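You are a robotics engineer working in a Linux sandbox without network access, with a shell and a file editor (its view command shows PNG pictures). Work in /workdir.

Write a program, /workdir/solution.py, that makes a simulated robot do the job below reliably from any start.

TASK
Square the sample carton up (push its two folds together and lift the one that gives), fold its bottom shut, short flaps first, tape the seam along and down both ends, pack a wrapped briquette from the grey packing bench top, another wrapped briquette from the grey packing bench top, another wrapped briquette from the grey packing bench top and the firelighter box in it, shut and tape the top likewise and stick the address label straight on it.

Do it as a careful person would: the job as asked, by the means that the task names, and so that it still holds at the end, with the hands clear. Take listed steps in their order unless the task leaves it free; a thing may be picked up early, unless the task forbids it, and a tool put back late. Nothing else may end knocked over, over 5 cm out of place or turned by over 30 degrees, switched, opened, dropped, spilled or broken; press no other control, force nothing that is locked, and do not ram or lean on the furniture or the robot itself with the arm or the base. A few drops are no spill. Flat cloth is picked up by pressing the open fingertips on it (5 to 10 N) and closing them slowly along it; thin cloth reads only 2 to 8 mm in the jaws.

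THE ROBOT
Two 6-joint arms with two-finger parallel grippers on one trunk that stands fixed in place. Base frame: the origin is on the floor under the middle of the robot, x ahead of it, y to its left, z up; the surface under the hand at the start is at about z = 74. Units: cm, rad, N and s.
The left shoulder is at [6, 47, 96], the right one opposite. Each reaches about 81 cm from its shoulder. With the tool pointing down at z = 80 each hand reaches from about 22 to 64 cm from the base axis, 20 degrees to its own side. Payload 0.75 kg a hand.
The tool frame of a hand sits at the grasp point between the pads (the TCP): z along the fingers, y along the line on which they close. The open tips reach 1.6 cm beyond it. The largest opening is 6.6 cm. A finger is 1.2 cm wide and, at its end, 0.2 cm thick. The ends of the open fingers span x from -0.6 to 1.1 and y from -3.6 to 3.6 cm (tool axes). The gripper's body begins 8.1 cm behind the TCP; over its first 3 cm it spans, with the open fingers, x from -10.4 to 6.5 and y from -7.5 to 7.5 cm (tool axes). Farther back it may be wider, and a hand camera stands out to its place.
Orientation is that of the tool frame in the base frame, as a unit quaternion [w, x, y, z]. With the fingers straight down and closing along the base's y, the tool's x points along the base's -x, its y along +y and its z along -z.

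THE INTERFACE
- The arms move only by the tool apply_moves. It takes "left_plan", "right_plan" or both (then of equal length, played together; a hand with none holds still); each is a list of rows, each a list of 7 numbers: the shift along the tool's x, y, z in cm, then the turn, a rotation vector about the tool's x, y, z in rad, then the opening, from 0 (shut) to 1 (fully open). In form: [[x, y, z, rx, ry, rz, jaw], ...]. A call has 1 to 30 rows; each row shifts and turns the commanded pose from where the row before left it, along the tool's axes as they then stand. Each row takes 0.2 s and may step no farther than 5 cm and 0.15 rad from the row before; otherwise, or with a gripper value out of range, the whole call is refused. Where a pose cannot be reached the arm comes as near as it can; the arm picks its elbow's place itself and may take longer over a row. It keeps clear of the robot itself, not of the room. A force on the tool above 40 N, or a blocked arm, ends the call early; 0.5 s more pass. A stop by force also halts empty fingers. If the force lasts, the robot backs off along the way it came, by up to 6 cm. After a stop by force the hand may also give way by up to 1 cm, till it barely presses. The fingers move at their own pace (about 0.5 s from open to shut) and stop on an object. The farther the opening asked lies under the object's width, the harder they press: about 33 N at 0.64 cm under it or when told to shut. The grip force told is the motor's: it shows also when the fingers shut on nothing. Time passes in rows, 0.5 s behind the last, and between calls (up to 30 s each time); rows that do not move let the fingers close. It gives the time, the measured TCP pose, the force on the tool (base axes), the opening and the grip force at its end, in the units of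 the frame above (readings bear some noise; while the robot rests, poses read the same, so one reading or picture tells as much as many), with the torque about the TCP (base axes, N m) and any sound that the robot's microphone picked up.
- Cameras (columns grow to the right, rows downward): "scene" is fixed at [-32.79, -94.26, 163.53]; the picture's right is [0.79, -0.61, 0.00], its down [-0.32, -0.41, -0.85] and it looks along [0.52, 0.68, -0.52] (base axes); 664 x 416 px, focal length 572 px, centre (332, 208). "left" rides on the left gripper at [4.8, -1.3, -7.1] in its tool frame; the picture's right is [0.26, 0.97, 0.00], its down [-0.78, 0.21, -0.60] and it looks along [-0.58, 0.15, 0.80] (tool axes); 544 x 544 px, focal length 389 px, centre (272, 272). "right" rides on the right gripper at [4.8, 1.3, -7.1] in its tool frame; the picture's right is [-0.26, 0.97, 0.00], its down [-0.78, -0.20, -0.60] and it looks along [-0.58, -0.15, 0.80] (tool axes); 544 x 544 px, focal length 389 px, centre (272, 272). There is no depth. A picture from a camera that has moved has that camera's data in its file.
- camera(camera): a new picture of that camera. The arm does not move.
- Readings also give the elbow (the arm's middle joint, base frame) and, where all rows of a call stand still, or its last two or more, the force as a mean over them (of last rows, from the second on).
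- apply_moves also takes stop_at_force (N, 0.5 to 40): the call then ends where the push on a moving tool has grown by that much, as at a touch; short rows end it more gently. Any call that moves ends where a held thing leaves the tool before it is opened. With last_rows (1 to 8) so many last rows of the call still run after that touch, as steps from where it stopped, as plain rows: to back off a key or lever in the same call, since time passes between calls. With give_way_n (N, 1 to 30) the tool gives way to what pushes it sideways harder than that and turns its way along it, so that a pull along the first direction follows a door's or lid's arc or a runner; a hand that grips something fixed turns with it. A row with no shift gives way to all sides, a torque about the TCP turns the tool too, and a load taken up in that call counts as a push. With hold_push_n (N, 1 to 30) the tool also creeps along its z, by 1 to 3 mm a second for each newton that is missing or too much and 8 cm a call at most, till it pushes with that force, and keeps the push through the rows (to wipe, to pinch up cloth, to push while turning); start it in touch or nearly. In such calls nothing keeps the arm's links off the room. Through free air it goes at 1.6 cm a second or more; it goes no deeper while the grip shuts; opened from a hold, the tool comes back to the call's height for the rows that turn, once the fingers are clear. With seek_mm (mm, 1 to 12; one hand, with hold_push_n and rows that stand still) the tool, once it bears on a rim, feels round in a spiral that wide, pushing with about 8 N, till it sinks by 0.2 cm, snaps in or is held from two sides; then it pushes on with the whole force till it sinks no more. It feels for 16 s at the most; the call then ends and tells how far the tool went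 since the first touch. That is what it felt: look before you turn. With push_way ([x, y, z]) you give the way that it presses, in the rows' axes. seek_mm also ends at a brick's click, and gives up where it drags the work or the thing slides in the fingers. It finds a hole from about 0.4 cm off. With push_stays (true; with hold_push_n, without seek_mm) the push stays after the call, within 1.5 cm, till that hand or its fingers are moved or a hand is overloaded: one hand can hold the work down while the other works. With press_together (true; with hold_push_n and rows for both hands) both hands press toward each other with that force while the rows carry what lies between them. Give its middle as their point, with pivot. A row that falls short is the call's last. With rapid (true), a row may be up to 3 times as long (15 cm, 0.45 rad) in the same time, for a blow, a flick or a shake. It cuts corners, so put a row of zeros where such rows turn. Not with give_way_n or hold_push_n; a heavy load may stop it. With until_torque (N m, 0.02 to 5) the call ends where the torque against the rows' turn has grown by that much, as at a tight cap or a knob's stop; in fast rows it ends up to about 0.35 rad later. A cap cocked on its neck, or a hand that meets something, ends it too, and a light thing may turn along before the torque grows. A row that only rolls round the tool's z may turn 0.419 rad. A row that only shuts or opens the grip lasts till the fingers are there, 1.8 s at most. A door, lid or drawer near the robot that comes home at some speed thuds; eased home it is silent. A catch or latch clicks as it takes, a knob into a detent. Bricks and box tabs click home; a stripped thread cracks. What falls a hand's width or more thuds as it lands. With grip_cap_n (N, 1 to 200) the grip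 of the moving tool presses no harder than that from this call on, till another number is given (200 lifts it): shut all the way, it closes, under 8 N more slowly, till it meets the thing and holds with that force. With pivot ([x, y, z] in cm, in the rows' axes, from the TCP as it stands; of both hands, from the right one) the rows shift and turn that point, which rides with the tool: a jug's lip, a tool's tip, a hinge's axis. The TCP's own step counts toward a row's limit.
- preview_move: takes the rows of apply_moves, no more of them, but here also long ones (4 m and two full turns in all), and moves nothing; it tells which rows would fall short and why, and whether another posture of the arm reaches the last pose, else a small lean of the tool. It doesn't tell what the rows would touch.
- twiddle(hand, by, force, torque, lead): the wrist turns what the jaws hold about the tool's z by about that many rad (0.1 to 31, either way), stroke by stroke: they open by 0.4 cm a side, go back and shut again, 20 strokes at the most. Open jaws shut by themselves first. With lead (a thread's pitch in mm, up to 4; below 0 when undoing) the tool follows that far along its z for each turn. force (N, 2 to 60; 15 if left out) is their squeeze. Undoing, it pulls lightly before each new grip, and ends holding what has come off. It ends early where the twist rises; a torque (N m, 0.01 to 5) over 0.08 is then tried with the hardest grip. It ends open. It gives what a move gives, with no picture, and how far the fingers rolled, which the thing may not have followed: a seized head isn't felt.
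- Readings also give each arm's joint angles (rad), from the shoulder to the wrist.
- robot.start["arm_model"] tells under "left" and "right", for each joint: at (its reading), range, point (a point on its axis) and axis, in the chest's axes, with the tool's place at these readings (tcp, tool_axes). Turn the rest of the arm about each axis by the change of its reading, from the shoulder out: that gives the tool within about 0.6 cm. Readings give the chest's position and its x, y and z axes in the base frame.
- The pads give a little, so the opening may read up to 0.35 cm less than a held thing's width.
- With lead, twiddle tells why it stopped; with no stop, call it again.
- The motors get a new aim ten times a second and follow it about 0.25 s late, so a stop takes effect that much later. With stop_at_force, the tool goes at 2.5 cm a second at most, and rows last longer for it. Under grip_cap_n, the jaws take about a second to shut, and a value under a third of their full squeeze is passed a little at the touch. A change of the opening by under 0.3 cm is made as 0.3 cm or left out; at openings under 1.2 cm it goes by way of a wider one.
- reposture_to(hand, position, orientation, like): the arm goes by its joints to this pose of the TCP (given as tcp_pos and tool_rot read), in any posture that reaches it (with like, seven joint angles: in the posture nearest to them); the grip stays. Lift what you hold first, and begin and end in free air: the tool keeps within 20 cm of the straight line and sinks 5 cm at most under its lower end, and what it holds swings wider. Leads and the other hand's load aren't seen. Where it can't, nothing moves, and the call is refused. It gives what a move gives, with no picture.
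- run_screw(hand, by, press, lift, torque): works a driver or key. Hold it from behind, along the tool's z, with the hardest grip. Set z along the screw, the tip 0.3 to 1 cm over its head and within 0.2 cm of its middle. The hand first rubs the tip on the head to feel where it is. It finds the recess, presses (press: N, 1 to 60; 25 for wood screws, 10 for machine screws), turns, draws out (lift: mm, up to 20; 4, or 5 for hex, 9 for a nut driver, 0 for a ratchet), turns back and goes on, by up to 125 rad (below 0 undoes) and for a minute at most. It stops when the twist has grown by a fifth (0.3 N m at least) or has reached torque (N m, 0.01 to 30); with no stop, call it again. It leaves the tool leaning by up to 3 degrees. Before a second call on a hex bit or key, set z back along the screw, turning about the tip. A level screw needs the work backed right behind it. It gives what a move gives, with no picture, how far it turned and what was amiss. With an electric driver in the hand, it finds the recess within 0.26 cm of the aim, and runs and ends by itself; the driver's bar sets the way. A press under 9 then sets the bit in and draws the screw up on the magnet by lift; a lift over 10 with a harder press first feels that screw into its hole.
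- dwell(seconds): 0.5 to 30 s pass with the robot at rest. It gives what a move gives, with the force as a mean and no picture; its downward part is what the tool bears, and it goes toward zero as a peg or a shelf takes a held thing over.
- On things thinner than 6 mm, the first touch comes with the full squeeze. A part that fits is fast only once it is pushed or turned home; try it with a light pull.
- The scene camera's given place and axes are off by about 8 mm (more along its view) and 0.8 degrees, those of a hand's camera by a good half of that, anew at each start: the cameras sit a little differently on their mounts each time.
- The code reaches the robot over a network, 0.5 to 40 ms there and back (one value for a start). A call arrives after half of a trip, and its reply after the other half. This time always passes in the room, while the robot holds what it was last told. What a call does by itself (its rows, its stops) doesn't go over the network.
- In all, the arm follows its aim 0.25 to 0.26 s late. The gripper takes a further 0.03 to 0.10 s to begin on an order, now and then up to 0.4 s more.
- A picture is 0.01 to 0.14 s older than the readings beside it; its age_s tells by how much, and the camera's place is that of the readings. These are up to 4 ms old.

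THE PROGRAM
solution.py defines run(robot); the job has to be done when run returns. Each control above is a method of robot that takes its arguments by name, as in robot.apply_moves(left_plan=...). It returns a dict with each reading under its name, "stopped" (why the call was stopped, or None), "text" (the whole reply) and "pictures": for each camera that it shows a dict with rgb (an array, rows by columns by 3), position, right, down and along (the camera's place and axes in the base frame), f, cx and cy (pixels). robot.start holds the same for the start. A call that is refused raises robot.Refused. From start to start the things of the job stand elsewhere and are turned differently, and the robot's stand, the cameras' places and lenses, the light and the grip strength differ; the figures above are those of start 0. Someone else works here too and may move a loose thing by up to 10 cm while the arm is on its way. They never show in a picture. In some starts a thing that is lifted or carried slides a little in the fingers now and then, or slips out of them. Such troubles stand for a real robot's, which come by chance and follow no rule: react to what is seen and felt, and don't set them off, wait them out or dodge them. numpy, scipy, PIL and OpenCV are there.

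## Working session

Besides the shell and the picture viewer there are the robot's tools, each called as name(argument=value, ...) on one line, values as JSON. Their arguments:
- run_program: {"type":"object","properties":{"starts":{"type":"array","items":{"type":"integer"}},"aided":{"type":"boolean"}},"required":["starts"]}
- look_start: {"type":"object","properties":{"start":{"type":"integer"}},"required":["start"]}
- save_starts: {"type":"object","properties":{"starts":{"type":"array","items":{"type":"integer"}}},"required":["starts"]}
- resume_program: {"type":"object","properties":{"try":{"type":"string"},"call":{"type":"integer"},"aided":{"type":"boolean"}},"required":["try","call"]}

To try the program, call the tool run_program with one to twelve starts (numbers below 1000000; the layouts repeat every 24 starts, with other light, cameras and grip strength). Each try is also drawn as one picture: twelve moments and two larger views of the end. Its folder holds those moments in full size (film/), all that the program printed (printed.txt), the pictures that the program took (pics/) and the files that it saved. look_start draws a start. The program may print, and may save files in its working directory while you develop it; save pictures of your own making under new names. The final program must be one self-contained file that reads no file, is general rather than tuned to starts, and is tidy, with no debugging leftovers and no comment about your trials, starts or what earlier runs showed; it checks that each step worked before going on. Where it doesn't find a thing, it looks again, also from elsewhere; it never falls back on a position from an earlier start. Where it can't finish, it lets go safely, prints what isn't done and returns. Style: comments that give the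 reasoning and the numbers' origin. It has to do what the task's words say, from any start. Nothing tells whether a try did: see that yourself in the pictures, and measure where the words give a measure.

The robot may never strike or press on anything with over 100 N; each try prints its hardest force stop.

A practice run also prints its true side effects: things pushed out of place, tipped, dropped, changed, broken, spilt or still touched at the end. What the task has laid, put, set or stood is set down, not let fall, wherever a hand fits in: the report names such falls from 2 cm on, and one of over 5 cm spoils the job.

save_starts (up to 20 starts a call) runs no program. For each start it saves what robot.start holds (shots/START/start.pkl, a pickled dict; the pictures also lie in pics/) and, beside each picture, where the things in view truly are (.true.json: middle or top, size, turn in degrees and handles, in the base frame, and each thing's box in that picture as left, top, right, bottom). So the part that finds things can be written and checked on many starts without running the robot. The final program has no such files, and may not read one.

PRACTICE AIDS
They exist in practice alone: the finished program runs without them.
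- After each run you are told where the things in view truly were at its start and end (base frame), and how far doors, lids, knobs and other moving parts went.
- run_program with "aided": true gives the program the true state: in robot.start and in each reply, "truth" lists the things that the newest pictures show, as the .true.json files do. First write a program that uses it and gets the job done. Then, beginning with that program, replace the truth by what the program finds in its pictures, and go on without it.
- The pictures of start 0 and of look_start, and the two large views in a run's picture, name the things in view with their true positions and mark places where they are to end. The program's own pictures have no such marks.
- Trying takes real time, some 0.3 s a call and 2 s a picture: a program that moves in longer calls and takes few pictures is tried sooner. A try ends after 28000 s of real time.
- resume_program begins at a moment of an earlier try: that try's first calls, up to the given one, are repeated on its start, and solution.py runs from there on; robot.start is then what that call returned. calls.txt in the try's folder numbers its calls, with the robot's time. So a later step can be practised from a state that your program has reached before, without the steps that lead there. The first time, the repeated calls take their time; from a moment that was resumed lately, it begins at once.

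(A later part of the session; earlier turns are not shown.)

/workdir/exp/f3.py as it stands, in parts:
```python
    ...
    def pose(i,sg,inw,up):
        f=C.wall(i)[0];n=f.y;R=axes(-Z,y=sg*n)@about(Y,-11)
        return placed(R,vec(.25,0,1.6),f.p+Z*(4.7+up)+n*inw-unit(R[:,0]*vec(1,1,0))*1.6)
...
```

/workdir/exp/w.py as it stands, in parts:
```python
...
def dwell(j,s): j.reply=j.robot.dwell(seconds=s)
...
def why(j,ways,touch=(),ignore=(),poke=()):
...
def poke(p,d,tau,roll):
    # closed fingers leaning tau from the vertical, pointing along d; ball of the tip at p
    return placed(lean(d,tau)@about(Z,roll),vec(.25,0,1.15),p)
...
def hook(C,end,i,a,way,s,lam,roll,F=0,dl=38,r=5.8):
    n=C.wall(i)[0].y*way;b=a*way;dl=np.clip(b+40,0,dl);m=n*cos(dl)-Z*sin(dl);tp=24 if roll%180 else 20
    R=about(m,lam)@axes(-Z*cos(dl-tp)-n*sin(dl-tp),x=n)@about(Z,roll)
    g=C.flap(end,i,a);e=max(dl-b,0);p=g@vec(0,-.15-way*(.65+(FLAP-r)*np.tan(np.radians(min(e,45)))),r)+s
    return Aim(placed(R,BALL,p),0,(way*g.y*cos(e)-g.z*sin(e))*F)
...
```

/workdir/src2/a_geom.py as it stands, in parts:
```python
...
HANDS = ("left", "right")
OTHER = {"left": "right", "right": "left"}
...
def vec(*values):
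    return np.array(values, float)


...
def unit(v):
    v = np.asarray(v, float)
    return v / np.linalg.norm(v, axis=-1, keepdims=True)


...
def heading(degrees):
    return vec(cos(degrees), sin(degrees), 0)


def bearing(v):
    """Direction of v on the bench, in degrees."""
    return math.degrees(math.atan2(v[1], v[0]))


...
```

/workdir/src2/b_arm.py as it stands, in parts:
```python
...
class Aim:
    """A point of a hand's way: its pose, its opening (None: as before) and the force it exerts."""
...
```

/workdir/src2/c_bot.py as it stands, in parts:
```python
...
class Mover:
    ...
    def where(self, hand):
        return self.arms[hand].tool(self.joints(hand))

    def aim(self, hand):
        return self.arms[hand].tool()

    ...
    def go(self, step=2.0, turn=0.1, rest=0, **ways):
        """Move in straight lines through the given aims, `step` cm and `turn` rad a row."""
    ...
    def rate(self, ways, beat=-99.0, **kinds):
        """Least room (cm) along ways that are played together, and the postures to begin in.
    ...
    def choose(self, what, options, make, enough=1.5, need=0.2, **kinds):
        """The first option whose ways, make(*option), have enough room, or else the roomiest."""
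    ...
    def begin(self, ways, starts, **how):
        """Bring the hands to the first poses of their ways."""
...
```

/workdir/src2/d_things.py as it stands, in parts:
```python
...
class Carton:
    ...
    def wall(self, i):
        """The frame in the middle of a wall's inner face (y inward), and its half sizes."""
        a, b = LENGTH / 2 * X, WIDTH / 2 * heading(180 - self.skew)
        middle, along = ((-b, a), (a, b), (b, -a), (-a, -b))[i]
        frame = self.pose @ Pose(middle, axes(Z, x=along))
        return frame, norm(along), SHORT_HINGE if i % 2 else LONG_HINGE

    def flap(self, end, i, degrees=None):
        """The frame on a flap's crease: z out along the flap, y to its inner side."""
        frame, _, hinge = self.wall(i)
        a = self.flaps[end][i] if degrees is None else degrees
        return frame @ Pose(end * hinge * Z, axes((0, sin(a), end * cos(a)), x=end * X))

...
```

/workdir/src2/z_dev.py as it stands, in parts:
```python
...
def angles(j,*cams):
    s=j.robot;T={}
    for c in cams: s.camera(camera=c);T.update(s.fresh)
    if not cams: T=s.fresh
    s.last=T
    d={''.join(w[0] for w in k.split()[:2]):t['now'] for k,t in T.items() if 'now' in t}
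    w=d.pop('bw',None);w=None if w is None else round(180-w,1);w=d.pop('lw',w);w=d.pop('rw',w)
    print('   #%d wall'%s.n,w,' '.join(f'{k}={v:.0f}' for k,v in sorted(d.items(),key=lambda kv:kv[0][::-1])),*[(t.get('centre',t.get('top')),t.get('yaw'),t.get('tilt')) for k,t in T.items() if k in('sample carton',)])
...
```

```bash
cd /workdir && cat exp/w.py; cat mk.py go py d2.py dry.py show.py
```

```text
TIP=vec(-.3,0,1.6)
def lean(d,tau): return axes(d*sin(tau)-Z*cos(tau),x=-d*cos(tau)-Z*sin(tau))
def tip(p,d,tau): return placed(lean(d,tau),TIP,p)
GUN=flat((27,43.6),10,76.9)
def world18(j):
    usecal(j)
    for h in HANDS: j.settle(h)
    j.world.update(gun=gun_boxes(GUN),feeder=feeder_boxes(flat((47.1,-14.5),0)),leaflet=leaflet_boxes(flat((59.7,14),0)),
        goods=[block(flat((27,y),0),(-6,-1.9,0),(6,1.9,3.8)) for y in(-11.5,-18.9,-26.3)],walls=[block(Pose(),(-50,70,0),(100,90,200)),block(Pose(),(80,-100,0),(100,90,200))])
NAMES=('front','left','back','right')
def truecarton(T,old=None):
    sk=[T[k]['now'] if k!='back wall' else 180-T[k]['now'] for k in('left wall','right wall','back wall') if k in T]
    C=Carton(Pose(),np.mean(sk) if sk else old.skew if old else 90);A=[];B=[];DA=[];DB=[]
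    for i,k in enumerate(NAMES):
        f=C.wall(i)[0];w=T.get(k+' wall' if i else 'sample carton')
        if w: A.append(f.p-.15*f.y);B.append(w['centre'])
        if w and i: DA.append(-Z);DB.append(w['axis'])
        for e,n in((BOTTOM,'bottom'),(TOP,'top')):
            t=T.get(f'{k} {n} flap');C.flaps[e][i]=t['now'] if t else old.flaps[e][i] if old else 0
            if t: g=C.flap(e,i);A+=[g.p-.15*f.y,g.p-.15*f.y+3.8*g.z];B+=[t['pivot'],t['centre']];DA.append(-g.x);DB.append(t['axis'])
    A=np.array(A);B=np.array(B,float)
    R=Rotation.align_vectors(np.vstack([B-B.mean(0),5*np.array(DB)]),np.vstack([A-A.mean(0),5*np.array(DA)]))[0].as_matrix()
    C.pose=Pose(B.mean(0)-R@A.mean(0),R);return C
def tcarton(j):
    C=j.carton=truecarton(j.robot.last,getattr(j,'carton',None));j.world['carton']=C.panels()
    print('   carton',C.pose.p,'x %.1f'%bearing(C.pose.x),'z',C.pose.z,round(C.skew,1),*[C.flaps[e].round() for e in(-1,1)]);return C
CAMP={'left':vec(4.8,-1.3,-7.1),'right':vec(4.8,1.3,-7.1)}
CAMA={'left':unit([-.58,.15,.8]),'right':unit([-.58,-.15,.8])}
def viewpose(h,eye,at,up=Z):
    a=unit(CAMA[h]+vec(-.15,0,-.1));F0=axes(a,x=X);F1=axes(np.array(at,float)-eye,x=-np.array(up,float));R=F1@F0.T
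    return Pose(np.array(eye,float)-R@CAMP[h],R)
def goto(j,h,pose,gap=None,**kw):
    room,st=j.rate({h:[pose]},**kw)
    if room<0.5: print('  room',h,round(room,1))
    j.travel(h,st[h],gap)
def peek(j,h,eye,at,up=Z):
    goto(j,h,viewpose(h,vec(*eye),at,up));angles(j,h)
def dwell(j,s): j.reply=j.robot.dwell(seconds=s)
GU=5.
HOLD=Pose((GU,0,0),axes(-Z,x=-X))   # tool in gun frame
ROLLER=vec(23.1,-3.7,0)
def takegun(j,h='left',gun=GUN):
    g=gun@HOLD
    goto(j,h,g+Z*7,5.5);j.go(**{h:g},step=1);print('gap',j.grip(h,0))
    j.world.pop('gun',None)
def why(j,ways,touch=(),ignore=(),poke=()):
    rows=interpolate({h:j.aims(h,w) for h,w in ways.items()},2.5,.2);H={}
    for h,(P,R,g,_) in rows.items():
        a=j.arms[h];both=[a.solve(P,R,flip=f) for f in(1,-1)];Q=max(both,key=joint_room)
        low=JOINT_LOW.copy();low[2]=ELBOW_OFFSET+.3;m=np.minimum(Q-low,JOINT_HIGH-Q);k=np.unravel_index(m.argmin(),m.shape)
        out=f'{h} n={len(Q)} joint{k[1]} row{k[0]} {20*m.min():.1f};';c,r=H[h]=j.hull(h,Q,g)
        for n,b in j.world.items():
            if n in ignore: continue
            d=box_distance(c,b)-r
            if n in touch: d[:,:FINGERS]=99;d[:,FINGERS+len(BODY)+9:]=99
            if n in poke: d[:,[0,len(FINGER)]]=99
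            k=np.unravel_index(d.argmin(),d.shape)
            if d.min()<2: out+=f' {n} row{k[0]} s{k[1]} {d.min():.1f};'
        print(out)
    if len(H)==2:
        (c,r),(c2,r2)=H['left'],H['right'];d=norm(c[:,:,None]-c2[:,None])-r[:,None]-r2-1;k=np.unravel_index(d.argmin(),d.shape);print('apart',[int(v) for v in k],d.min().round(1))
def wallhold(C,s,phi,gam,off=(0,0),out=0):
    # tool in the carton's frame on the wall at s*x; phi: where the mount side points (deg about x from carton z)
    up=about(X,phi)@Z;d=-s*X
    R=axes(d*cos(gam)-up*sin(gam),x=-up)
    return placed(R,vec(-.3 if gam>0 else .8,0,1.6),vec(s*(11.3+out),*off))
def poke(p,d,tau,roll):
    # closed fingers leaning tau from the vertical, pointing along d; ball of the tip at p
    return placed(lean(d,tau)@about(Z,roll),vec(.25,0,1.15),p)
def foldway(C,end,i,angs,r,t0,t1,roll,side=0,gap=0):
    d=C.wall(i)[0].y
    return [Aim(poke(C.flap(end,i,a)@vec(side,-.8,r),d,t0+(t1-t0)*np.clip(a/135,0,1),roll),gap) for a in angs]
def see(j): angles(j,'left','right','scene');return tcarton(j)
def poke2(p,z,roll): return placed(axes(z,x=-Z+1e-3*X)@about(Z,roll),vec(.25,0,1.15),p)
def pinchpose(C,i,sg,inw,up,end=-1):
    f=C.wall(i)[0];n=f.y;R=axes(-Z,y=sg*n)@about(Y,-11)
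    return placed(R,vec(.25,0,1.6),f.p+Z*(4.7+up)+n*inw-unit(R[:,0]*vec(1,1,0))*1.6)
def longways(C,angs,tl,out,rl,rr,F=0,end=-1,ids=(2,0)):
    W={}
    for h,i,s,roll in(('left',ids[0],1,rl),('right',ids[1],-1,rr)):
        n=C.wall(i)[0].y;z=unit(-Z*cos(tl)-s*C.pose.x*sin(tl)+n*np.tan(np.radians(out)))
        W[h]=[Aim(poke2(C.flap(end,i,a)@vec(0,-.8,5.8)+s*C.pose.x*(a>60),z,roll),0,C.flap(end,i,a).y*F*np.clip(a/20,0,1)) for a in angs]
    return W
def gunaim(c,tilt,d=Y,F=(0,0,0)):
    z=np.cross(d,Z);R=about(-z,tilt)@axes(z,x=Z);loc=HOLD.inv()@ROLLER
    return Aim(placed(R,loc,np.array(c,float)),0,np.array(F,float),loc)
def gunload():
    S=[(u,0,0,2.3) for u in(-4,-1,2)]+[(13.3+2.6*cos(a),2.4+2.6*sin(a),0,3.6) for a in range(0,360,60)]+[(u,v,w,1.4) for u,v in((23,-3.6),(21,-1.5),(19.5,-3)) for w in(-1.6,1.6)]
    S=vec(*S);S[:,:3]=HOLD.inv()@S[:,:3];return S
def inhand(j,h='left'):
    # true pose of the gun in the tool frame
    t=j.robot.truth.get('red tape gun')
    if not t or not j.robot.verbose: return HOLD.inv()
    T=j.where(h).inv();a,b=T@t['handles'][0],T@t['centre'];N=HOLD.inv()
    R=Rotation.align_vectors([b-a],[N.R@vec(9.34,1.7,0)])[0].as_matrix();G=Pose(a,R@N.R)
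    print('   inhand rot',np.degrees(rotvec(R)).round(1),'roller',G@ROLLER,'world',j.where(h)@(G@ROLLER));return G
def gunaim2(G,c,tilt,d,F=(0,0,0)):
    w=-np.cross(d,Z);R=about(w,tilt)@axes(w,x=-Z);T=placed(R,ROLLER,c)@G.inv()
    a=Aim(T,0,np.array(F,float),G@ROLLER);a.push+=Aim(T,0,3.5*Z,G@vec(11.5,1,0)).push;return a
def rollways(j,goal,v,pl,gl0,gl1,pr,gr0,gr1,oz=0):
    C=j.carton;P0=C.pose;W={};rest=rotvec(goal.R@(P0.R@about(X,v)).T)
    for h,s,phi,g0,g1 in(('left',1,pl,gl0,gl1),('right',-1,pr,gr0,gr1)):
        hold=lambda t,out=0:wallhold(C,s,phi,np.interp(t,(0,g0[1],1),(g0[0],0,g1)) if isinstance(g0,tuple) else g0+(g1-g0)*t,(0,oz),out)
        w=[Aim(P0@hold(0,2.5),OPEN),P0@hold(0),Aim(P0@hold(0),force=-s*P0.x*10)]
        for t in np.linspace(0,1,int(abs(v)/15)+1):
            P=Pose(P0.p+(goal.p-P0.p)*t,rot(rest*t)@P0.R@about(X,v*t));low=min((P@vec(a,b,c))[2] for a in(-11,11) for b in(-7.8,7.8) for c in(-12.7 if C.flaps[-1][0]<80 else -5.3,12.7));P=P+Z*max(BENCH+1.5-low,(abs(v)>100)*(88-P.p[2]-14*max(0,t-.5)))
            w.append(Aim(P@hold(t),force=-s*P.x*10))
        w+=[Aim(goal@hold(1),force=-s*goal.x*10),goal@hold(1),goal@hold(1,2.5)];W[h]=w
    return W
def doways(j,W,st,**kw):
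    j.begin(W,st);j.go(**kw,**{h:w[1:] for h,w in W.items()})
def shortfold(j,end):
    C=j.carton;angs=[-25,0,20,45,70,90,112,125,112,90,70,50]
    def mk(t1,rl,rr):
        W={'left':foldway(C,end,1,angs,4,50,t1,rl),'right':foldway(C,end,3,angs,4,50,t1,rr)}
        return {h:w+[w[-1].pose.back(4)+Z*3] for h,w in W.items()}
    P=C.panels();j.world['long']=P[0:3]+P[6:9]+[P[3],P[9]]
    o,W,st=j.choose('fold',[(t1,rl,rr) for t1 in(24,) for rl in(135,-135,110,-110,90,-90) for rr in(135,-135,110,-110,90,-90)],mk,ignore=('carton',),touch=('long',),need=-1);print(o);why(j,W,ignore=('carton',))
    del j.world['long'];doways(j,W,st,step=.7)
def crease(j,end,i):
    C=j.carton;seq=[(1.5,6,6.6),(1.5,-3.8,6.6),(.8,-3.8,3),(.15,-3.8,0),(.15,-3.8,0),(.15,-3.8,0),(.15,-3.8,0),(.15,-3.8,0),(.8,-3.8,3),(1.5,-3.8,6.6),(1.5,-3.8,6.6),(1.5,6,6.6)]
    o,W,st=j.choose('crease',[(1,),(-1,)],lambda sg:{'left':[Aim(pinchpose(C,i,sg,a,b),g) for a,b,g in seq]},touch=('carton',),need=-9);why(j,W,touch=('carton',))
    doways(j,W,st,step=.7)
def longfold(j,end):
    C=j.carton;angs=[-25,0,20,45,70,90,90,70,45,20]
    def mk(ids,rl,rr):
        W=longways(C,angs,40,15,rl,rr,6,end,ids)
        for w in W.values():
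            for a in w[-2:]: a.push*=0
        return W
    o,W,st=j.choose('long',[(ids,rl,rr) for ids in((2,0),(0,2)) for rl in(90,-90,0) for rr in(90,-90,0)],mk,touch=('carton',),need=-9);print(o);why(j,W,touch=('carton',))
    doways(j,W,st,step=.7)
def pair(j,what,options,make,enough=1.5,need=.2,**kinds):
    good={}
    for h in HANDS:
        R=[(min(j.rate({h:make(h,*o)},**kinds)[0],enough),-k,o) for k,o in enumerate(options)];good[h]=[r[2] for r in sorted(R,reverse=True)[:4]]
    return j.choose(what,list(itertools.product(*good.values())),lambda a,b:{'left':make('left',*a),'right':make('right',*b)},enough,need,**kinds)
def longfold(j,end):
    C=j.carton;angs=[-25,0,20,45,70,90,90,70,45,20]
    left=min((0,2),key=lambda i:C.wall(i)[0].y@vec(-1,1,0));d=C.pose.x*np.sign(C.pose.x[1])
    def mk(h,b,tau,roll):
        i=left if h=='left' else 2-left;R0=heading(bearing(C.pose.p-j.arms[h].shoulder)+b)
        return [Aim(poke(C.flap(end,i,a)@vec(0,-.8,5.8)-3*d,R0,tau,roll),0,C.flap(end,i,a).y*6*np.clip(a/20,0,1)*(k<8)) for k,a in enumerate(angs)]
    o,W,st=pair(j,'long',[(b,t,r) for b in(0,20,-20,40,-40) for t in(50,35) for r in(0,90,-90)],mk,touch=('carton',),need=-9);print(o);why(j,W,touch=('carton',))
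    doways(j,W,st,step=.7)

def backfold(j,end,i,h,top=90):
    C=j.carton;n=C.wall(i)[0].y;d=C.pose.x*np.sign(C.pose.x[1]);off=-6*d*(1-i%2);P=C.panels()
    angs=[0,15,30,50,70,top,top,70,50,30]
    def mk(g,b,tau,roll):
        R0=heading(bearing(C.pose.p-j.arms[g].shoulder)+b);at=lambda p,F=0*Z:Aim(poke(p+off,R0,tau,roll),0,F)
        if g==h: return [at(C.flap(end,i,-25)@vec(0,-.8,5.8))]+[at(C.flap(end,i,a)@vec(0,-.8,5.8),C.flap(end,i,a).y*6*np.clip(a/15,0,1)*(k<8)) for k,a in enumerate(angs)]
        p=C.flap(end,(i+2)%4,0)@vec(0,-.8,-1.3);return [at(p+2.5*n)]+[at(p,-n*5*(0<a<60 and k<5)) for k,a in enumerate(angs)]
    o,W,st=pair(j,'long',[(b,t,r) for b in(0,25,-25,50,-50,80,-80) for t in(55,35) for r in(0,90,-90)],mk,enough=.1,poke=('carton',),need=-9);print(o);why(j,W,poke=('carton',))
    doways(j,W,st,step=.7)
def hookway(C,end,i,angs,s,lam,roll,F=6,r=5.8,dl=38):
    f=C.wall(i)[0];n=f.y;m=n*cos(dl)-Z*sin(dl);tp=24 if roll%180 else 20
    R=about(m,lam)@axes(-Z*cos(dl-tp)-n*sin(dl-tp),x=n)@about(Z,roll);W=[]
    for k,a in enumerate(angs):
        g=C.flap(end,i,a);e=max(dl-a,0);p=g@vec(0,-.8-(FLAP-r)*np.tan(np.radians(min(e,45))),r)+s
        W.append(Aim(placed(R,vec(.25,0,1.15),p),0,(g.y*cos(e)-g.z*sin(e))*F*np.clip(a/12,0,1)*(a>=max(angs[:k+1]) or a>60)))
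    return W
def backfold(j,end,i,h,top=90,watch=True):
    C=j.carton;n=C.wall(i)[0].y;d=C.pose.x*np.sign(C.pose.x[1]);off=-4*d*(1-i%2);g=OTHER[h]
    angs=[-15,0,12,24,38,55,72,top,top,70,50,35]
    o,W,st=j.choose('hook',[(l,r) for l in(0,20,-20,35,-35,50,-50) for r in(0,180,90,-90)],lambda l,r:{h:hookway(C,end,i,angs,off,l,r)},enough=.7,touch=('carton',),need=-9);print(o)
    def mk(b,tau,roll):
        R0=heading(bearing(C.pose.p-j.arms[g].shoulder)+b);at=lambda p,F=0*Z:Aim(poke(p+off,R0,tau,roll),0,F)
        p=C.flap(end,(i+2)%4,0)@vec(0,-.8,-1.3);return {g:[at(p+2.5*n)]+[at(p,-n*(a.push[:3]@n)) for a in W[h][1:-1]]+[at(p+2.5*n)],h:W[h]}
    o,W,st=j.choose('back',[(b,t,r) for b in(0,25,-25,50,-50,80,-80) for t in(55,35) for r in(0,90,-90)],mk,enough=.1,touch=('carton',),need=-9) if 0 else j.choose('back',[(b,t,r) for b in(0,25,-25,40,-40,50,-50,80,-80) for t in(55,35,70) for r in(0,90,-90)],lambda *o:{g:mk(*o)[g]},enough=.1,poke=('carton',),need=-9)[:1]+(W,st)
    W=mk(*o);st=j.rate(W)[1];print(o);why(j,W,touch=('carton',))
    j.begin(W,st)
    for k in range(1,len(angs)):
        j.go(step=.7,**{q:w[k] for q,w in W.items()})
        if watch and k in(2,3,4,5,7): angles(j,'scene')
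HOLD=Pose((6.3,0,.8),axes((sin(15),0,-cos(15)),x=-X))
def holdaim(j,s,up,g,F=0,tau=48):
    C=j.carton;d=C.pose.x*np.sign(C.pose.x[1]);return Aim(placed(lean(d,tau),vec(.8,0,1.6),C.pose.p+Z*(5.25+up)+d*s),g,-Z*F)
def gaim(j,s,up,tilt,F=(0,0,0),side=0):
    C=j.carton;d=C.pose.x*np.sign(C.pose.x[1]);return gunaim2(j.G,C.pose.p+d*s+Z*(5.25+1.15+up)+side*np.cross(Z,d),tilt,d,F)
def rel(j):
    C=j.carton;d=C.pose.x*np.sign(C.pose.x[1]);v=j.robot.verbose;t=j.robot.fresh.get('red tape gun');G=j.G
    if t and v:
        T=j.where('left').inv();a,b=T@t['handles'][0],T@t['centre'];N=HOLD.inv()
        R=Rotation.align_vectors([b-a],[N.R@vec(9.34,1.7,0)])[0].as_matrix();G=Pose(a,R@N.R);print('   inhand',np.degrees(rotvec(R)).round(1),end='')
    g=j.where('left')@G;p=g@ROLLER-C.pose.p;print('   roller s %.1f side %.1f up %.1f tilt %.0f'%(p@d,p@np.cross(Z,d),p[2]-6.4,np.degrees(np.arctan2(-g.x@d,-g.x[2]))));return G
HOLD=Pose((6.,0,1.),axes((sin(3),0,-cos(3)),x=X))
def sidehold(j):
    C=j.carton;d=C.pose.x*np.sign(C.pose.x[1]);top=Pose(C.pose.p+Z*5.25,axes(Z,x=d))
    j.world['lane']=[block(top,(-24,-3.5,-6),(20,3.5,32))]
    def mk(s,b,tau,roll):
        at=lambda up,F=0:Aim(poke(top@vec(s,-6.2,.5+up),heading(bearing(d)+b),tau,roll),0,-F*Z)
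        return {'right':[at(3),at(0),at(0,15)]}
    o,W,st=j.choose('side',[(s,b,t,r) for s in(-4,-7) for b in(60,45,30) for t in(40,50) for r in(0,45,-45,90,-90)],mk,enough=.6,touch=('carton',),need=-9);print(o);why(j,W,touch=('carton',))
    del j.world['lane'];doways(j,W,st,step=.7)
def gunaim2(G,c,tilt,d,F=(0,0,0)):
    w=-np.cross(d,Z);R=about(w,tilt)@axes(w,x=-Z);T=placed(R,ROLLER,c)@G.inv()
    a=Aim(T,0,np.array(F,float),G@ROLLER);a.push+=Aim(T,0,3.5*Z,G@vec(11.5,1,0)).push
    a.pose=T.turned(about(w,3.5*(a.push[3:]@w)/100),T.p);return a
BALL=vec(.25,0,1.15)
def hook(C,end,i,a,way,s,lam,roll,F=0,dl=38,r=5.8):
    n=C.wall(i)[0].y*way;b=a*way;dl=np.clip(b+40,0,dl);m=n*cos(dl)-Z*sin(dl);tp=24 if roll%180 else 20
    R=about(m,lam)@axes(-Z*cos(dl-tp)-n*sin(dl-tp),x=n)@about(Z,roll)
    g=C.flap(end,i,a);e=max(dl-b,0);p=g@vec(0,-.15-way*(.65+(FLAP-r)*np.tan(np.radians(min(e,45)))),r)+s
    return Aim(placed(R,BALL,p),0,(way*g.y*cos(e)-g.z*sin(e))*F)
def symfold(j,end,way,angs,Fs,s=-6,dl=38,watch=True):
    C=j.carton;d=C.pose.x*np.sign(C.pose.x[1]);left=min((0,2),key=lambda i:C.wall(i)[0].y@vec(-1,1,0));P=C.panels()
    j.world['rest']=[b for k,b in enumerate(P) if k not in((2,8) if end>0 else (1,7))]
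    def mk(h,lam,roll):
        w=[hook(C,end,left if h=='left' else 2-left,a,way,s*d,lam,roll,F,dl) for a,F in zip(angs,Fs)]
        return [Aim(w[0].pose+Z*4,0)]+w+[w[-1].pose+Z*4]
    o,W,st=pair(j,'sym',[(l,r) for l in(0,20,-20,35,-35,50,-50) for r in(0,180,90,-90)],mk,enough=.7,ignore=('carton',),need=-9);print(o);why(j,W,ignore=('carton',))
    del j.world['rest'];j.begin(W,st)
    for k in range(1,len(angs)+2):
        j.go(step=.7,**{q:w[k] for q,w in W.items()})
        if watch: angles(j,'scene')
def symfold(j,end,way,a0,a1,s=-6,dl=38,F0=8,watch=True,hold=0):
    C=j.carton;d=C.pose.x*np.sign(C.pose.x[1]);left=min((0,2),key=lambda i:C.wall(i)[0].y@vec(-1,1,0));P=C.panels();I={'left':left,'right':2-left}
    j.world['rest']=[b for k,b in enumerate(P) if k not in((2,8) if end>0 else (1,7))]
    angs=np.linspace(a0,a1,int(abs(a1-a0)/12)+1)
    def mk(h,lam,roll):
        w=[hook(C,end,I[h],a,way,s*d,lam,roll,0,dl) for a in [a0-15*way,*angs]]
        return [Aim(w[0].pose+Z*4,0)]+w+[w[-1].pose+Z*8]
    o,W,st=pair(j,'sym',[(l,r) for l in(0,20,-20,35,-35,50,-50) for r in(0,180,90,-90)],mk,enough=.7,ignore=('carton',),need=-9);print(o);why(j,W,ignore=('carton',));O=dict(zip(HANDS,o))
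    del j.world['rest'];j.begin(W,st);j.go(**{h:W[h][1:3] for h in HANDS});F={h:F0 for h in HANDS}
    for a in angs[1:]:
        j.go(step=.7,**{h:hook(C,end,I[h],a,way,s*d,*O[h],F[h],dl) for h in HANDS})
        for h in HANDS: F[h]=np.clip(F[h]+1.5*way*(j.aim(h).p-j.where(h).p)@C.wall(I[h])[0].y,3,14)
        if watch: print(F);angles(j,'scene')
    if hold: dwell(j,hold)
    j.go(step=.7,**{h:W[h][-1] for h in HANDS})
def itemload(hold,half):
    S=vec(*[(u,v,0,half[2]) for u in np.linspace(half[2]-half[0],half[0]-half[2],4) for v in{half[2]-half[1],half[1]-half[2]}]);S[:,:3]=hold.inv()@S[:,:3];return S
def carry(j,h,item,half,goals,holds,up=8,gap=.7):
    def mk(goal,hold): return {h:[Aim(goal@hold+Z*up,2*half[1]+gap),goal@hold]}
    opts=[(g,k) for k in holds if j.rate({h:[Aim(item@k+Z*7,OPEN),item@k]},poke=('bench',))[0]>.3 for g in goals]
    (goal,hold),W,st=j.choose('put',opts,mk,poke=('bench',),need=-9,enough=1.2);print(goal.p,bearing(goal.x),hold.p,hold.z);why(j,W)
    goto(j,h,item@hold+Z*7,OPEN);j.go(step=1.5,**{h:item@hold});print('gap',j.grip(h,0));j.go(**{h:item@hold+Z*7});j.arms[h].load=itemload(hold,half)
    j.travel(h,j.rate(W)[1][h]);j.go(step=1.2,rest=2,**{h:goal@hold+.1*Z});j.grip(h,2*half[1]+gap);j.arms[h].load=np.zeros((0,4));j.go(**{h:goal@hold+Z*up});return goal
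def things(j,cam):
    for t in j.robot.camera(camera=cam)['truth']:
        if t['name'] in('wrapped briquette','firelighter box','address label'):
            C=j.carton;print('   ',t['name'][-9:],(C.pose.inv()@t['centre']).round(1),t['centre'],t['yaw'],t['tilt'])
import sys,pickle,glob,os
# mk.py [final] exp/x.py [run[:start] call]
a=sys.argv[1:];files=[x for x in a if x.endswith('.py')];rest=[x for x in a if not x.endswith('.py') and x!='final']
src=sorted(glob.glob('/workdir/src2/*.py'))
if 'final' in a: src=[s for s in src if 'z_dev' not in s]
t=''.join(open(f).read() for f in src)+''.join('\n'+open(f).read() for f in files)
if rest:
    r=rest[0].split(':');d=glob.glob(f'/workdir/runs/{int(r[0]):03d}_start{r[1] if len(r)>1 else "*"}')[0]
    st=pickle.load(open(d+'/log.pkl','rb'))['states'][int(rest[1])]
    t+=f'\nSTATE=pickle.loads({pickle.dumps((int(rest[1]),st))!r})\n'
open('/workdir/solution.py','w').write(t)
#!/bin/bash
# go exp.py RUN CALL
python3 mk.py exp/w.py "$@" && ./py dry.py "${@: -2}" 2>&1 | tail -${T:-25}
#!/bin/bash
PYTHONPATH=/workdir:$PYTHONPATH OMP_NUM_THREADS=1 OPENBLAS_NUM_THREADS=1 exec python3 "$@"
import glob,pickle,sys,json
from PIL import Image,ImageDraw
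for _f in sorted(glob.glob('/workdir/src2/*.py'))+['/workdir/exp/w.py']: exec(compile(open(_f).read(),_f,'exec'))
def load(run,st='*'):
    return pickle.load(open(glob.glob(f'/workdir/runs/{int(run):03d}_start{st}')[0]+'/log.pkl','rb'))
def sheet(ims,cols,name='a.png',scale=1.,labels=None):
    ims=[cv2.resize(np.ascontiguousarray(i),None,fx=scale,fy=scale,interpolation=cv2.INTER_AREA if scale<1 else cv2.INTER_CUBIC) for i in ims]
    h=max(i.shape[0] for i in ims);w=max(i.shape[1] for i in ims);S=np.zeros((h*-(-len(ims)//cols),w*cols,3),np.uint8)
    for k,i in enumerate(ims):
        if i.ndim==2: i=np.dstack([i]*3)
        if labels: cv2.putText(i,str(labels[k]),(3,14),0,.5,(0,255,0),1)
        S[k//cols*h:k//cols*h+i.shape[0],k%cols*w:k%cols*w+i.shape[1]]=i
    Image.fromarray(S).save('/workdir/tmp/'+name)
class Fake:
    class Refused(Exception): pass
def jobat(run,call,st='*'):
    L=load(run,st);r=Fake();r.start=[x[2] for x in L['log'] if x[0]<=call][-1]
    j=object.__new__(globals().get('Job',Mover));Mover.__init__(j,r);j.__dict__.update(unplain(L['states'][call]));return j
# dry.py RUN CALL : run solution.py against an ideal robot that shows the truth as of that call
import sys,runpy,pickle,glob,os,numpy as np
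r=sys.argv[1].split(':');L=pickle.load(open(glob.glob(f'/workdir/runs/{int(r[0]):03d}_start{r[1] if len(r)>1 else "*"}')[0]+'/log.pkl','rb'));N=int(sys.argv[2])
G={'__name__':'sol'};exec(compile(open('/workdir/solution.py').read(),'solution.py','exec'),G);os.chdir('/workdir/tmp')
spy=[]
old=G['Spy'].__init__
def init(s,r): old(s,r);s.verbose=False;spy.append(s)
G['Spy'].__init__=init
oa=G['angles']
def ang(j,*c):
    T={}
    for k in c: j.robot.camera(camera=k);T.update(j.robot.fresh)
    j.robot.last=T
G['angles']=ang
class R:
    class Refused(Exception): pass
    start=[x[2] for x in L['log'] if x[0]<=N][-1]
    def camera(s,camera):
        p=([p for p in L['pics'] if p['n']<=N and p['cam']==camera] or L['pics'])[-1];return dict(pictures={camera:p},truth=p['truth'])
    def any(s,**kw):
        j=spy[0].job;o=dict(s.start);o['stopped']=None
        for h,a in j.arms.items():
            o[h+'_joint angles']=np.insert(a.q,2,0);o[h+'_finger_gap']=a.gap
            for row in kw.get(h+'_plan',[]): assert np.linalg.norm(row[:3])<=5 and np.linalg.norm(row[3:6])<=.15,row
        return o
    apply_moves=dwell=reposture_to=any
G['run'](R());print('dry ok',spy[0].n)
import sys
from dev import *
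# show.py run[:start] cam cols scale [call numbers]
a=sys.argv[1].split(':');L=load(int(a[0]),'start'+a[1] if len(a)>1 else '');cams=sys.argv[2];crop=None;sel=sys.argv[5:]
if sel and sel[0].startswith('c='): crop=list(map(int,sel[0][2:].split(',')));sel=sel[1:]
def ok(n): return not sel or any((int(s.split('-')[0])<=n<=int(s.split('-')[-1])) for s in sel)
P=[p for p in L['pics'] if p['cam'][0] in cams and ok(p['n'])]
sheet([p['rgb'] if not crop else p['rgb'][crop[1]:crop[3],crop[0]:crop[2]] for p in P],int(sys.argv[3]),'a.png',float(sys.argv[4]),['%d%s'%(p['n'],p['cam'][0]) for p in P])
```

```bash
cd /workdir && for f in s4 s5 a1 a2 u1 u2 v1 v2 v6 v7; do echo "#### $f"; cat exp/$f.py; done
```

```text
#### s4
def main(j):
    world18(j);x=Y;L=vec(34.5,32.5,74.3);Rr=L-37*x;H=vec(34.5,3,74.35)
    def st(th,be,tl,tr,up=0,back=0):
        return tip(H+Z*up+22*(cos(be)*x+sin(be)*Z)+x*(.2+back)+Z*.2,-x,tl),tip(H+Z*(up-.7)+15*(-cos(th-be)*x+sin(th-be)*Z)-x*(.2+back),x,tr)
    stop=tip(L+x*.6+Z*.1,-x,23)
    S=[(stop+Z*6,tip(Rr-x*1.2+Z*6,x,12)),(stop,tip(Rr-x*1.2+Z*.15,x,12)),(stop,tip(Rr+x*2.2+Z*.15,x,12)),(stop,tip(Rr+x*3.6+Z*6,x,12)),(stop,tip(Rr+x*4.6+Z*9.5,x,12)),
       st(52,8,30,18,.5),st(80,18,40,30),st(100,23,48,35),st(116,26,48,35),st(100,10,48,35),st(90,2.5,48,35),st(90,2.5,48,35,back=2.5)]
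    ways={h:[s[k] for s in S] for k,h in enumerate(HANDS)}
    room,starts=j.rate(ways,touch=('bench',));print(room,starts)
    j.begin(ways,starts)
    for s in S[1:]:
        j.go(left=s[0],right=s[1],step=.8);angles(j,'scene')
    j.reply=j.robot.dwell(seconds=10);angles(j,'left','right','scene');tcarton(j)
#### s5
def main(j):
    x=Y;H=vec(34.5,3,74.35)
    def st(th,be,tl,tr,up=0,back=0):
        return tip(H+Z*up+22*(cos(be)*x+sin(be)*Z)+x*(.2+back)+Z*.2,-x,tl),tip(H+Z*(up-.7)+15*(-cos(th-be)*x+sin(th-be)*Z)-x*(.2+back),x,tr)
    for s in [st(126,36,50,40),st(136,46,52,45),st(146,56,52,48),st(156,66,52,48),st(146,56,52,48),st(131,41,52,48),st(115,25,52,48),st(100,10,50,40),st(90,2.5,50,40,back=2.5)]:
        j.go(left=s[0],right=s[1],step=.8);angles(j,'scene')
    dwell(j,1);angles(j,'left','right','scene');tcarton(j)
    j.go(left=j.aim('left').back(4),right=j.aim('right').back(4)+Z*10-Y*15)
    for y in (24,6):
        peek(j,'left',(49,y,101),(66,y,88))
#### a1
def main(j):
    j.go(left=j.aim('left').back(4),right=j.aim('right').back(2));C=see(j)
    goal=Pose((36,18,86.6),axes(-Z,x=heading(65)));v=90*np.sign(C.pose.y[2])
    o,W,st=j.choose('roll',[(-90,35,g1,-90,35,g2) for g1 in(20,5,-20) for g2 in(20,5,-20)],lambda *o:rollways(j,goal,v,*o),ignore=('carton',),need=-.5);print(o)
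    doways(j,W,st,step=1);see(j)
    shortfold(j,-1);see(j)
    j.go(right=j.aim('right')-j.carton.pose.x*12)
    for i in(1,3): crease(j,-1,i);see(j)
    j.go(left=j.aim('left')+j.carton.pose.x*15+Z*6)
    longfold(j,-1);see(j)
#### a2
def main(j):
    see(j);backfold(j,-1,0,'left');see(j);backfold(j,-1,2,'right');see(j)
#### u1
def main(j):
    C=j.carton;g=GUN@HOLD
    goto(j,'left',g+Z*8);j.go(left=g+.2*Z,step=1.5);j.grip('left',5.5);j.arms['left'].load=np.zeros((0,4));j.go(left=g+Z*8);j.world['gun']=gun_boxes(GUN)
    j.go(right=j.aim('right').back(6));C=see(j)
    goal=Pose((*C.pose.p[:2],79.25),axes(Z,x=C.pose.x));best=None
    opts=[(p,g0,g1) for g0 in(-25,-10,-40) for g1 in(40,25) for p in(0,20,-20,45,-45)];R=[]
    for v in(180,-180):
        o,W,st=pair(j,'flip',opts,lambda h,*o:rollways(j,goal,v,*o,*o)[h],ignore=('carton',),need=-99,enough=2);R.append((j.rate(W,ignore=('carton',))[0],v,o,W,st));print(R[-1][:3])
    o,W,st=max(R,key=lambda r:r[0])[2:];why(j,W,ignore=('carton',))
    j.begin(W,st)
    for a,b in((1,3),(3,7),(7,10),(10,13),(13,16),(16,17),(17,19)):
        j.go(step=1,**{h:W[h][a:b] for h in HANDS});angles(j,'scene');print(j.arms['left'].q,j.arms['right'].q)
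    see(j)
#### u2
def main(j):
    C=j.carton
    goal=Pose((*C.pose.p[:2],79.25),axes(Z,x=C.pose.x));best=None
    opts=[(p,(g0,m),g1) for m in(.5,.3,.7) for g0 in(-25,-15,-40) for g1 in(40,28) for p in(0,20,-20,45,-45)];R=[]
    for v in(180,-180):
        o,W,st=pair(j,'flip',opts,lambda h,*o:rollways(j,goal,v,*o,*o)[h],ignore=('carton',),need=-99,enough=2);R.append((j.rate(W,ignore=('carton',))[0],v,o,W,st));print(R[-1][:3])
    o,W,st=max(R,key=lambda r:r[0])[2:];why(j,W,ignore=('carton',))
    j.begin(W,st)
    for a,b in((1,3),(3,7),(7,10),(10,13),(13,16),(16,17),(17,19)):
        j.go(step=1,**{h:W[h][a:b] for h in HANDS});angles(j,'scene');print(j.arms['left'].q,j.arms['right'].q)
    see(j)
#### v1
def main(j):
    see(j)
    symfold(j,1,-1,0,-85,dl=25);see(j)
#### v2
def main(j):
    C=see(j);d=C.pose.x;B=[flat((27,y),a,75.9) for y,a in((-11.5,0),(-18.9,2),(-26.3,4))]+[flat((46,-27.4),174,75.5)];H=[vec(6,1.9,1.9)]*3+[vec(4.5,2.5,1.5)]
    P=C.panels();j.world['carton']=[b for k,b in enumerate(P) if k%3!=1]
    park={'left':Pose((30,35,105),lean(X,0)),'right':Pose((32,-28,95),lean(heading(40),0))}
    for k,(s,z) in enumerate(((0,76.25),(4.2,76.6),(-4.2,76.6),(0,79.7))):
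        j.world['goods']=[(b,h) for b,h in zip(B[k+1:],H[k+1:])]
        goto(j,'left',park['left'])
        relay=carry(j,'right',B[k],H[k],[flat((29,-1.5),a,B[k].p[2]) for a in(-50,130)],[Pose((0,0,.7),lean(sg*X,0)) for sg in(1,-1)],gap=1.5)
        goto(j,'right',park['right'])
        carry(j,'left',relay,H[k],[flat(C.pose.p+s*d,bearing(d)+a,z)@Pose(R=about(X,-np.sign(a*s)*12)) for a in(90,-90)],[Pose((sg*u,0,.7),lean(sg*X,t)) for t,u in((20,3),(15,2.5),(20,2.5),(15,2),(10,1.5)) for sg in(1,-1)],up=17 if k<3 else 14)
        things(j,'left')
    see(j)
#### v6
def main(j):
    j.robot.verbose=False;C=j.carton;d=C.pose.x;n=C.wall(2)[0].y
    j.go(left=[j.aim('left'),j.aim('left')-3*n,j.aim('left')-3*n+5*Z],right=[j.aim('right'),j.aim('right')+3*n,j.aim('right')+3*n+5*Z]);C=see(j)
    def mk(b,tau,roll,F=0,out=0):
        return Aim(poke(C.flap(1,0,0)@vec(0,-.8-out,-2.5)-6*d,heading(bearing(C.pose.p-j.arms['right'].shoulder)+b),tau,roll),0,-n*F)
    ob=j.choose('back',[(b,t,r) for b in(25,40,50,80) for t in(55,70) for r in(0,90,-90)],lambda *o:{'right':[mk(*o,0,2),mk(*o)]},enough=.1,poke=('carton',),need=-9)[0]
    for inw in(.27,-.2,-.6):
        goto(j,'right',Pose((32,-28,95),lean(heading(40),0)))
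        for i in(1,3):
            seq=[(1.5,6,6.6),(1.5,-2,6.6),(inw,-3.7,6.6),(1.5,-2,6.6),(1.5,6,6.6)]
            o,W,st=j.choose('crease',[(1,),(-1,)],lambda sg:{'left':[Aim(pinchpose(C,i,sg,a,b),g) for a,b,g in seq]},touch=('carton',),need=-9)
            j.begin(W,st);j.go(left=W['left'][1:3],step=.7);dwell(j,30);angles(j,'left');j.go(left=W['left'][3:]);C=see(j)
        goto(j,'right',mk(*ob,0,2).pose,0);j.go(right=mk(*ob))
        H=lambda a,F=0:hook(C,1,2,a,1,-6*d,0,180,F)
        goto(j,'left',H(-25).pose+Z*3,0);j.go(left=[H(-25),H(0)])
        for F in(6,10,14,18):
            j.go(left=H(25,F),right=mk(*ob,F*.6),rest=5);print(F,np.round(j.reply['left_ft_force']),np.round(j.reply['right_ft_force']),end='');angles(j,'scene')
            if j.robot.truth['back top flap']['now']>24: break
        ok=j.robot.truth['back top flap']['now']>24
        if ok: j.go(left=[H(38,6),H(60,6),H(90,6)],right=mk(*ob,0),step=.7);dwell(j,20);angles(j,'scene');j.go(left=j.aim('left')+8*Z);see(j);return
        j.go(left=[H(10),H(-25),H(-25).pose+3*Z],right=[mk(*ob),mk(*ob,0,2)]);C=see(j)
#### v7
def main(j):
    V=j.robot.verbose;j.robot.verbose=False
    j.go(right=j.aim('right')+Z*5);C=see(j);d=C.pose.x
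    g=GUN@HOLD;goto(j,'left',g+Z*8,5.5)
    goto(j,'right',holdaim(j,-8,9,6.6).pose,6.6);j.go(right=[holdaim(j,-8,3,6.6,5),holdaim(j,-8,0,4.6,10),holdaim(j,-8,0,4.6,17)],step=.7);C=see(j);d=C.pose.x
    j.world.pop('gun');j.robot.verbose=V
    for k in range(3):
        angles(j,'left');t=j.robot.truth['red tape gun'];print(t);g1=flat(t['handles'][0],t['yaw'],76.9)@HOLD
        try:
            j.go(left=[Aim(g1+Z*6,5.5),g1],step=1.5,rest=2);j.grip('left',0)
            for up in(2,4,6,8,8): j.go(left=g1+Z*up)
            break
        except Trouble as e: print(e)
    j.arms['left'].load=gunload();angles(j,'left');j.robot.verbose=V;j.G=inhand(j)
    j.travel('left',j.rate({'left':[gaim(j,4,5,25),gaim(j,-1,0,25),gaim(j,13,0,60),gaim(j,13,-7,60)]})[1]['left']);j.go(left=gaim(j,-1,2,25));angles(j,'right');j.G=rel(j)
    A=((-1,0,25),(-1,0,25,-6*Z),(9,0,25,-6*Z),(11.3,0,30,-4*Z),(12.4,-.2,45,-3*Z),(13,-1.2,55,-2*Z-d*1),(12.5,-2.2,60,-3*d),(12.45,-4.2,60,-5*d),(12.45,-6.4,60,-5*d),(12.45,-6.4,45,-3*d),(12.45,-6.4,35,-2*d),(16,-6.4,45),(18,6,45))
    why(j,{'left':[gaim(j,*a) for a in A]},touch=('carton',))
    j.go(left=[gaim(j,*a) for a in A],step=.7);j.robot.verbose=False
    j.go(right=[holdaim(j,-8,0,4.6),holdaim(j,-8,7,4.6)],step=1);C=see(j);d=C.pose.x
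    sidehold(j);t=-35;D=1
    A=((-13.4,-7.2,t),(-12.45,-7.2,t),(-12.45,-7.2,t,6.5*d),(-12.45,-1.7,t,6*d+D*Z),(-12.6,-1.7,t,D*Z),(-12.8,.8,-20,D*Z),(-10.3,.8,0,d*D),(-10.3,0,0,d*D),(-10.3,0,0,d*D-8*Z),(-3,0,10,d*D-8*Z),(10.5,0,10,d*D-8*Z),
      (10.5,0,10,d*D),(13.5,.5,30,d*D),(13.5,.3,62,d*D),(13.3,-2.2,64,-D*Z),(12.45,-2.2,64,-D*Z),(12.45,-2.2,64,-D*Z-6*d),(12.45,-7,64,-6*d-D*Z),(12.45,-7,38,-2*d),(16,-7,45),(18,6,45))
    why(j,{'left':[gaim(j,*a) for a in A]},touch=('carton',));j.robot.verbose=V
    j.travel('left',j.rate({'left':[gaim(j,-13.6,4,t)]+[gaim(j,*a) for a in A]})[1]['left'])
    for a,b in((0,4),(4,11),(11,21)): j.go(left=[gaim(j,*a) for a in A[a:b]],step=.7);angles(j,'scene');rel(j)
    j.go(right=[j.aim('right'),j.aim('right')+Z*4]);j.robot.verbose=False
    goto(j,'left',g+Z*8);j.go(left=g+.2*Z,step=1.5);j.grip('left',5.5);j.arms['left'].load=np.zeros((0,4));j.go(left=g+Z*8);j.world['gun']=gun_boxes(GUN)
    j.go(right=j.aim('right').back(6));peek(j,'left',C.pose.p+d*24+Z*17,C.pose.p+d*5);C=see(j)
```

View /workdir/start0/pics/000_scene.png

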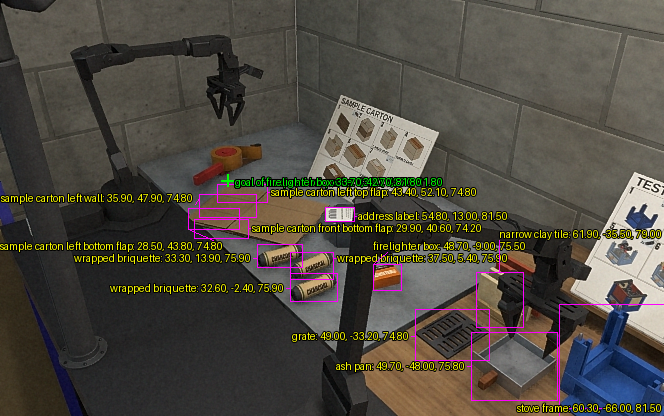

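```bash
cd /workdir && cat >> exp/w.py <<'EOF'
def longfold(j,end,i,h,hold=25,watch=True):
    C=j.carton;d=C.pose.x*np.sign(C.pose.x[1]);n=C.wall(i)[0].y;g=OTHER[h];s=-5*d;a0=C.flaps[end][i]
    angs=np.linspace(a0,92,int(abs(92-a0)/12)+1)
    def mk(lam,roll):
        w=[hook(C,end,i,a,1,s,lam,roll) for a in [a0-15,*angs]]
        return {h:[Aim(w[0].pose+Z*4,0)]+w+[w[-1].pose+Z*8]}
    o,W,st=j.choose('hook',[(l,r) for l in(0,20,-20,35,-35,50,-50) for r in(0,180,90,-90)],mk,enough=.7,touch=('carton',),need=-9);print(o)
    def back(b,tau,roll,F=0,out=0):
        return Aim(poke(C.flap(end,2-i,0)@vec(0,-.8-out,-2)+s,heading(bearing(C.pose.p-j.arms[g].shoulder)+b),tau,roll),0,-n*F)
    ob=j.choose('back',[(b,t,r) for b in(0,25,-25,40,-40,50,-50,80,-80) for t in(55,35,70) for r in(0,90,-90)],lambda *q:{g:[back(*q,0,2.5),back(*q,0,2.5),back(*q)],h:W[h]},enough=.1,poke=('carton',),ignore=(),need=-9,touch=())[0] if 0 else j.choose('back',[(b,t,r) for b in(0,25,-25,40,-40,50,-50,80,-80) for t in(55,35,70) for r in(0,90,-90)],lambda *q:{g:[back(*q,0,2.5),back(*q)]},enough=.1,poke=('carton',),need=-9)[0]
    W[g]=[back(*ob,0,2.5),back(*ob,0,2.5),back(*ob)];st=j.rate(W)[1];print(ob);why(j,W,touch=('carton',))
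    j.begin(W,st);j.go(**{q:W[q][1:3] for q in HANDS});F=7
    for a in angs[1:]:
        A=hook(C,end,i,a,1,s,*o,F);j.go(step=.7,**{h:A,g:back(*ob,min(A.push[:3]@n,6))})
        F=np.clip(F+1.5*(j.aim(h).p-j.where(h).p)@unit(A.push[:3]),3,14)
        if watch: print(round(F,1),end='');angles(j,'scene')
    dwell(j,hold);j.go(step=.7,**{h:W[h][-1],g:[back(*ob),back(*ob,0,2.5)]})
EOF
sed -e 's/j.go(right=j.aim(.right.)+Z\*5);C=see(j)/C=see(j);j.go(right=[j.aim("right"),j.aim("right").back(3)]);longfold(j,1,0,"right");C=see(j)/' exp/v7.py > exp/v9.py && head -4 exp/v9.py && ./go exp/v9.py 55 522
```

```text
def main(j):
    V=j.robot.verbose;j.robot.verbose=False
    C=see(j);j.go(right=[j.aim("right"),j.aim("right").back(3)]);longfold(j,1,0,"right");C=see(j);d=C.pose.x
    g=GUN@HOLD;goto(j,'left',g+Z*8,5.5)
   carton [35.98 19.82 79.21] x 54.4 z [-0. -0.  1.] 89.8 [90. 90. 90. 90.] [-7. 87. 51. 87.]
(-50, 0)
(0, 35, 0)
right n=17 joint1 row12 7.7; carton row12 s26 1.2;
left n=17 joint2 row0 8.6;
apart [13, 18, 17] 0.7
7.07.07.07.07.07.07.07.0   carton [35.98 19.82 79.21] x 54.4 z [-0. -0.  1.] 89.8 [90. 90. 90. 90.] [-7. 87. 51. 87.]
   carton [35.98 19.82 79.21] x 54.4 z [-0. -0.  1.] 89.8 [90. 90. 90. 90.] [-7. 87. 51. 87.]
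{'name': 'red tape gun', 'centre': [36.1, 47.1, 76.9], 'size': [30.7, 12.5, 5.8], 'yaw': 9.0, 'tilt': 0, 'foot_top_z': [74.0, 79.8], 'handles': [[27.2, 43.8, 76.9]]}
   roller s -1.1 side -0.0 up 2.0 tilt 25
left n=31 joint2 row3 9.2;
   carton [35.98 19.82 79.21] x 54.4 z [-0. -0.  1.] 89.8 [90. 90. 90. 90.] [-7. 87. 51. 87.]
(-7, 60, 40, 90)
right n=8 joint2 row0 3.3; carton row2 s15 0.7;
left n=63 joint4 row49 9.1; robot row0 s40 -0.8;
   roller s -11.8 side -0.0 up -1.0 tilt -38
   roller s 10.6 side -0.0 up 0.0 tilt 10
   roller s 17.9 side -0.0 up 6.1 tilt 46
   carton [35.98 19.82 79.21] x 54.4 z [-0. -0.  1.] 89.8 [90. 90. 90. 90.] [-7. 87. 51. 87.]
dry ok 602
```

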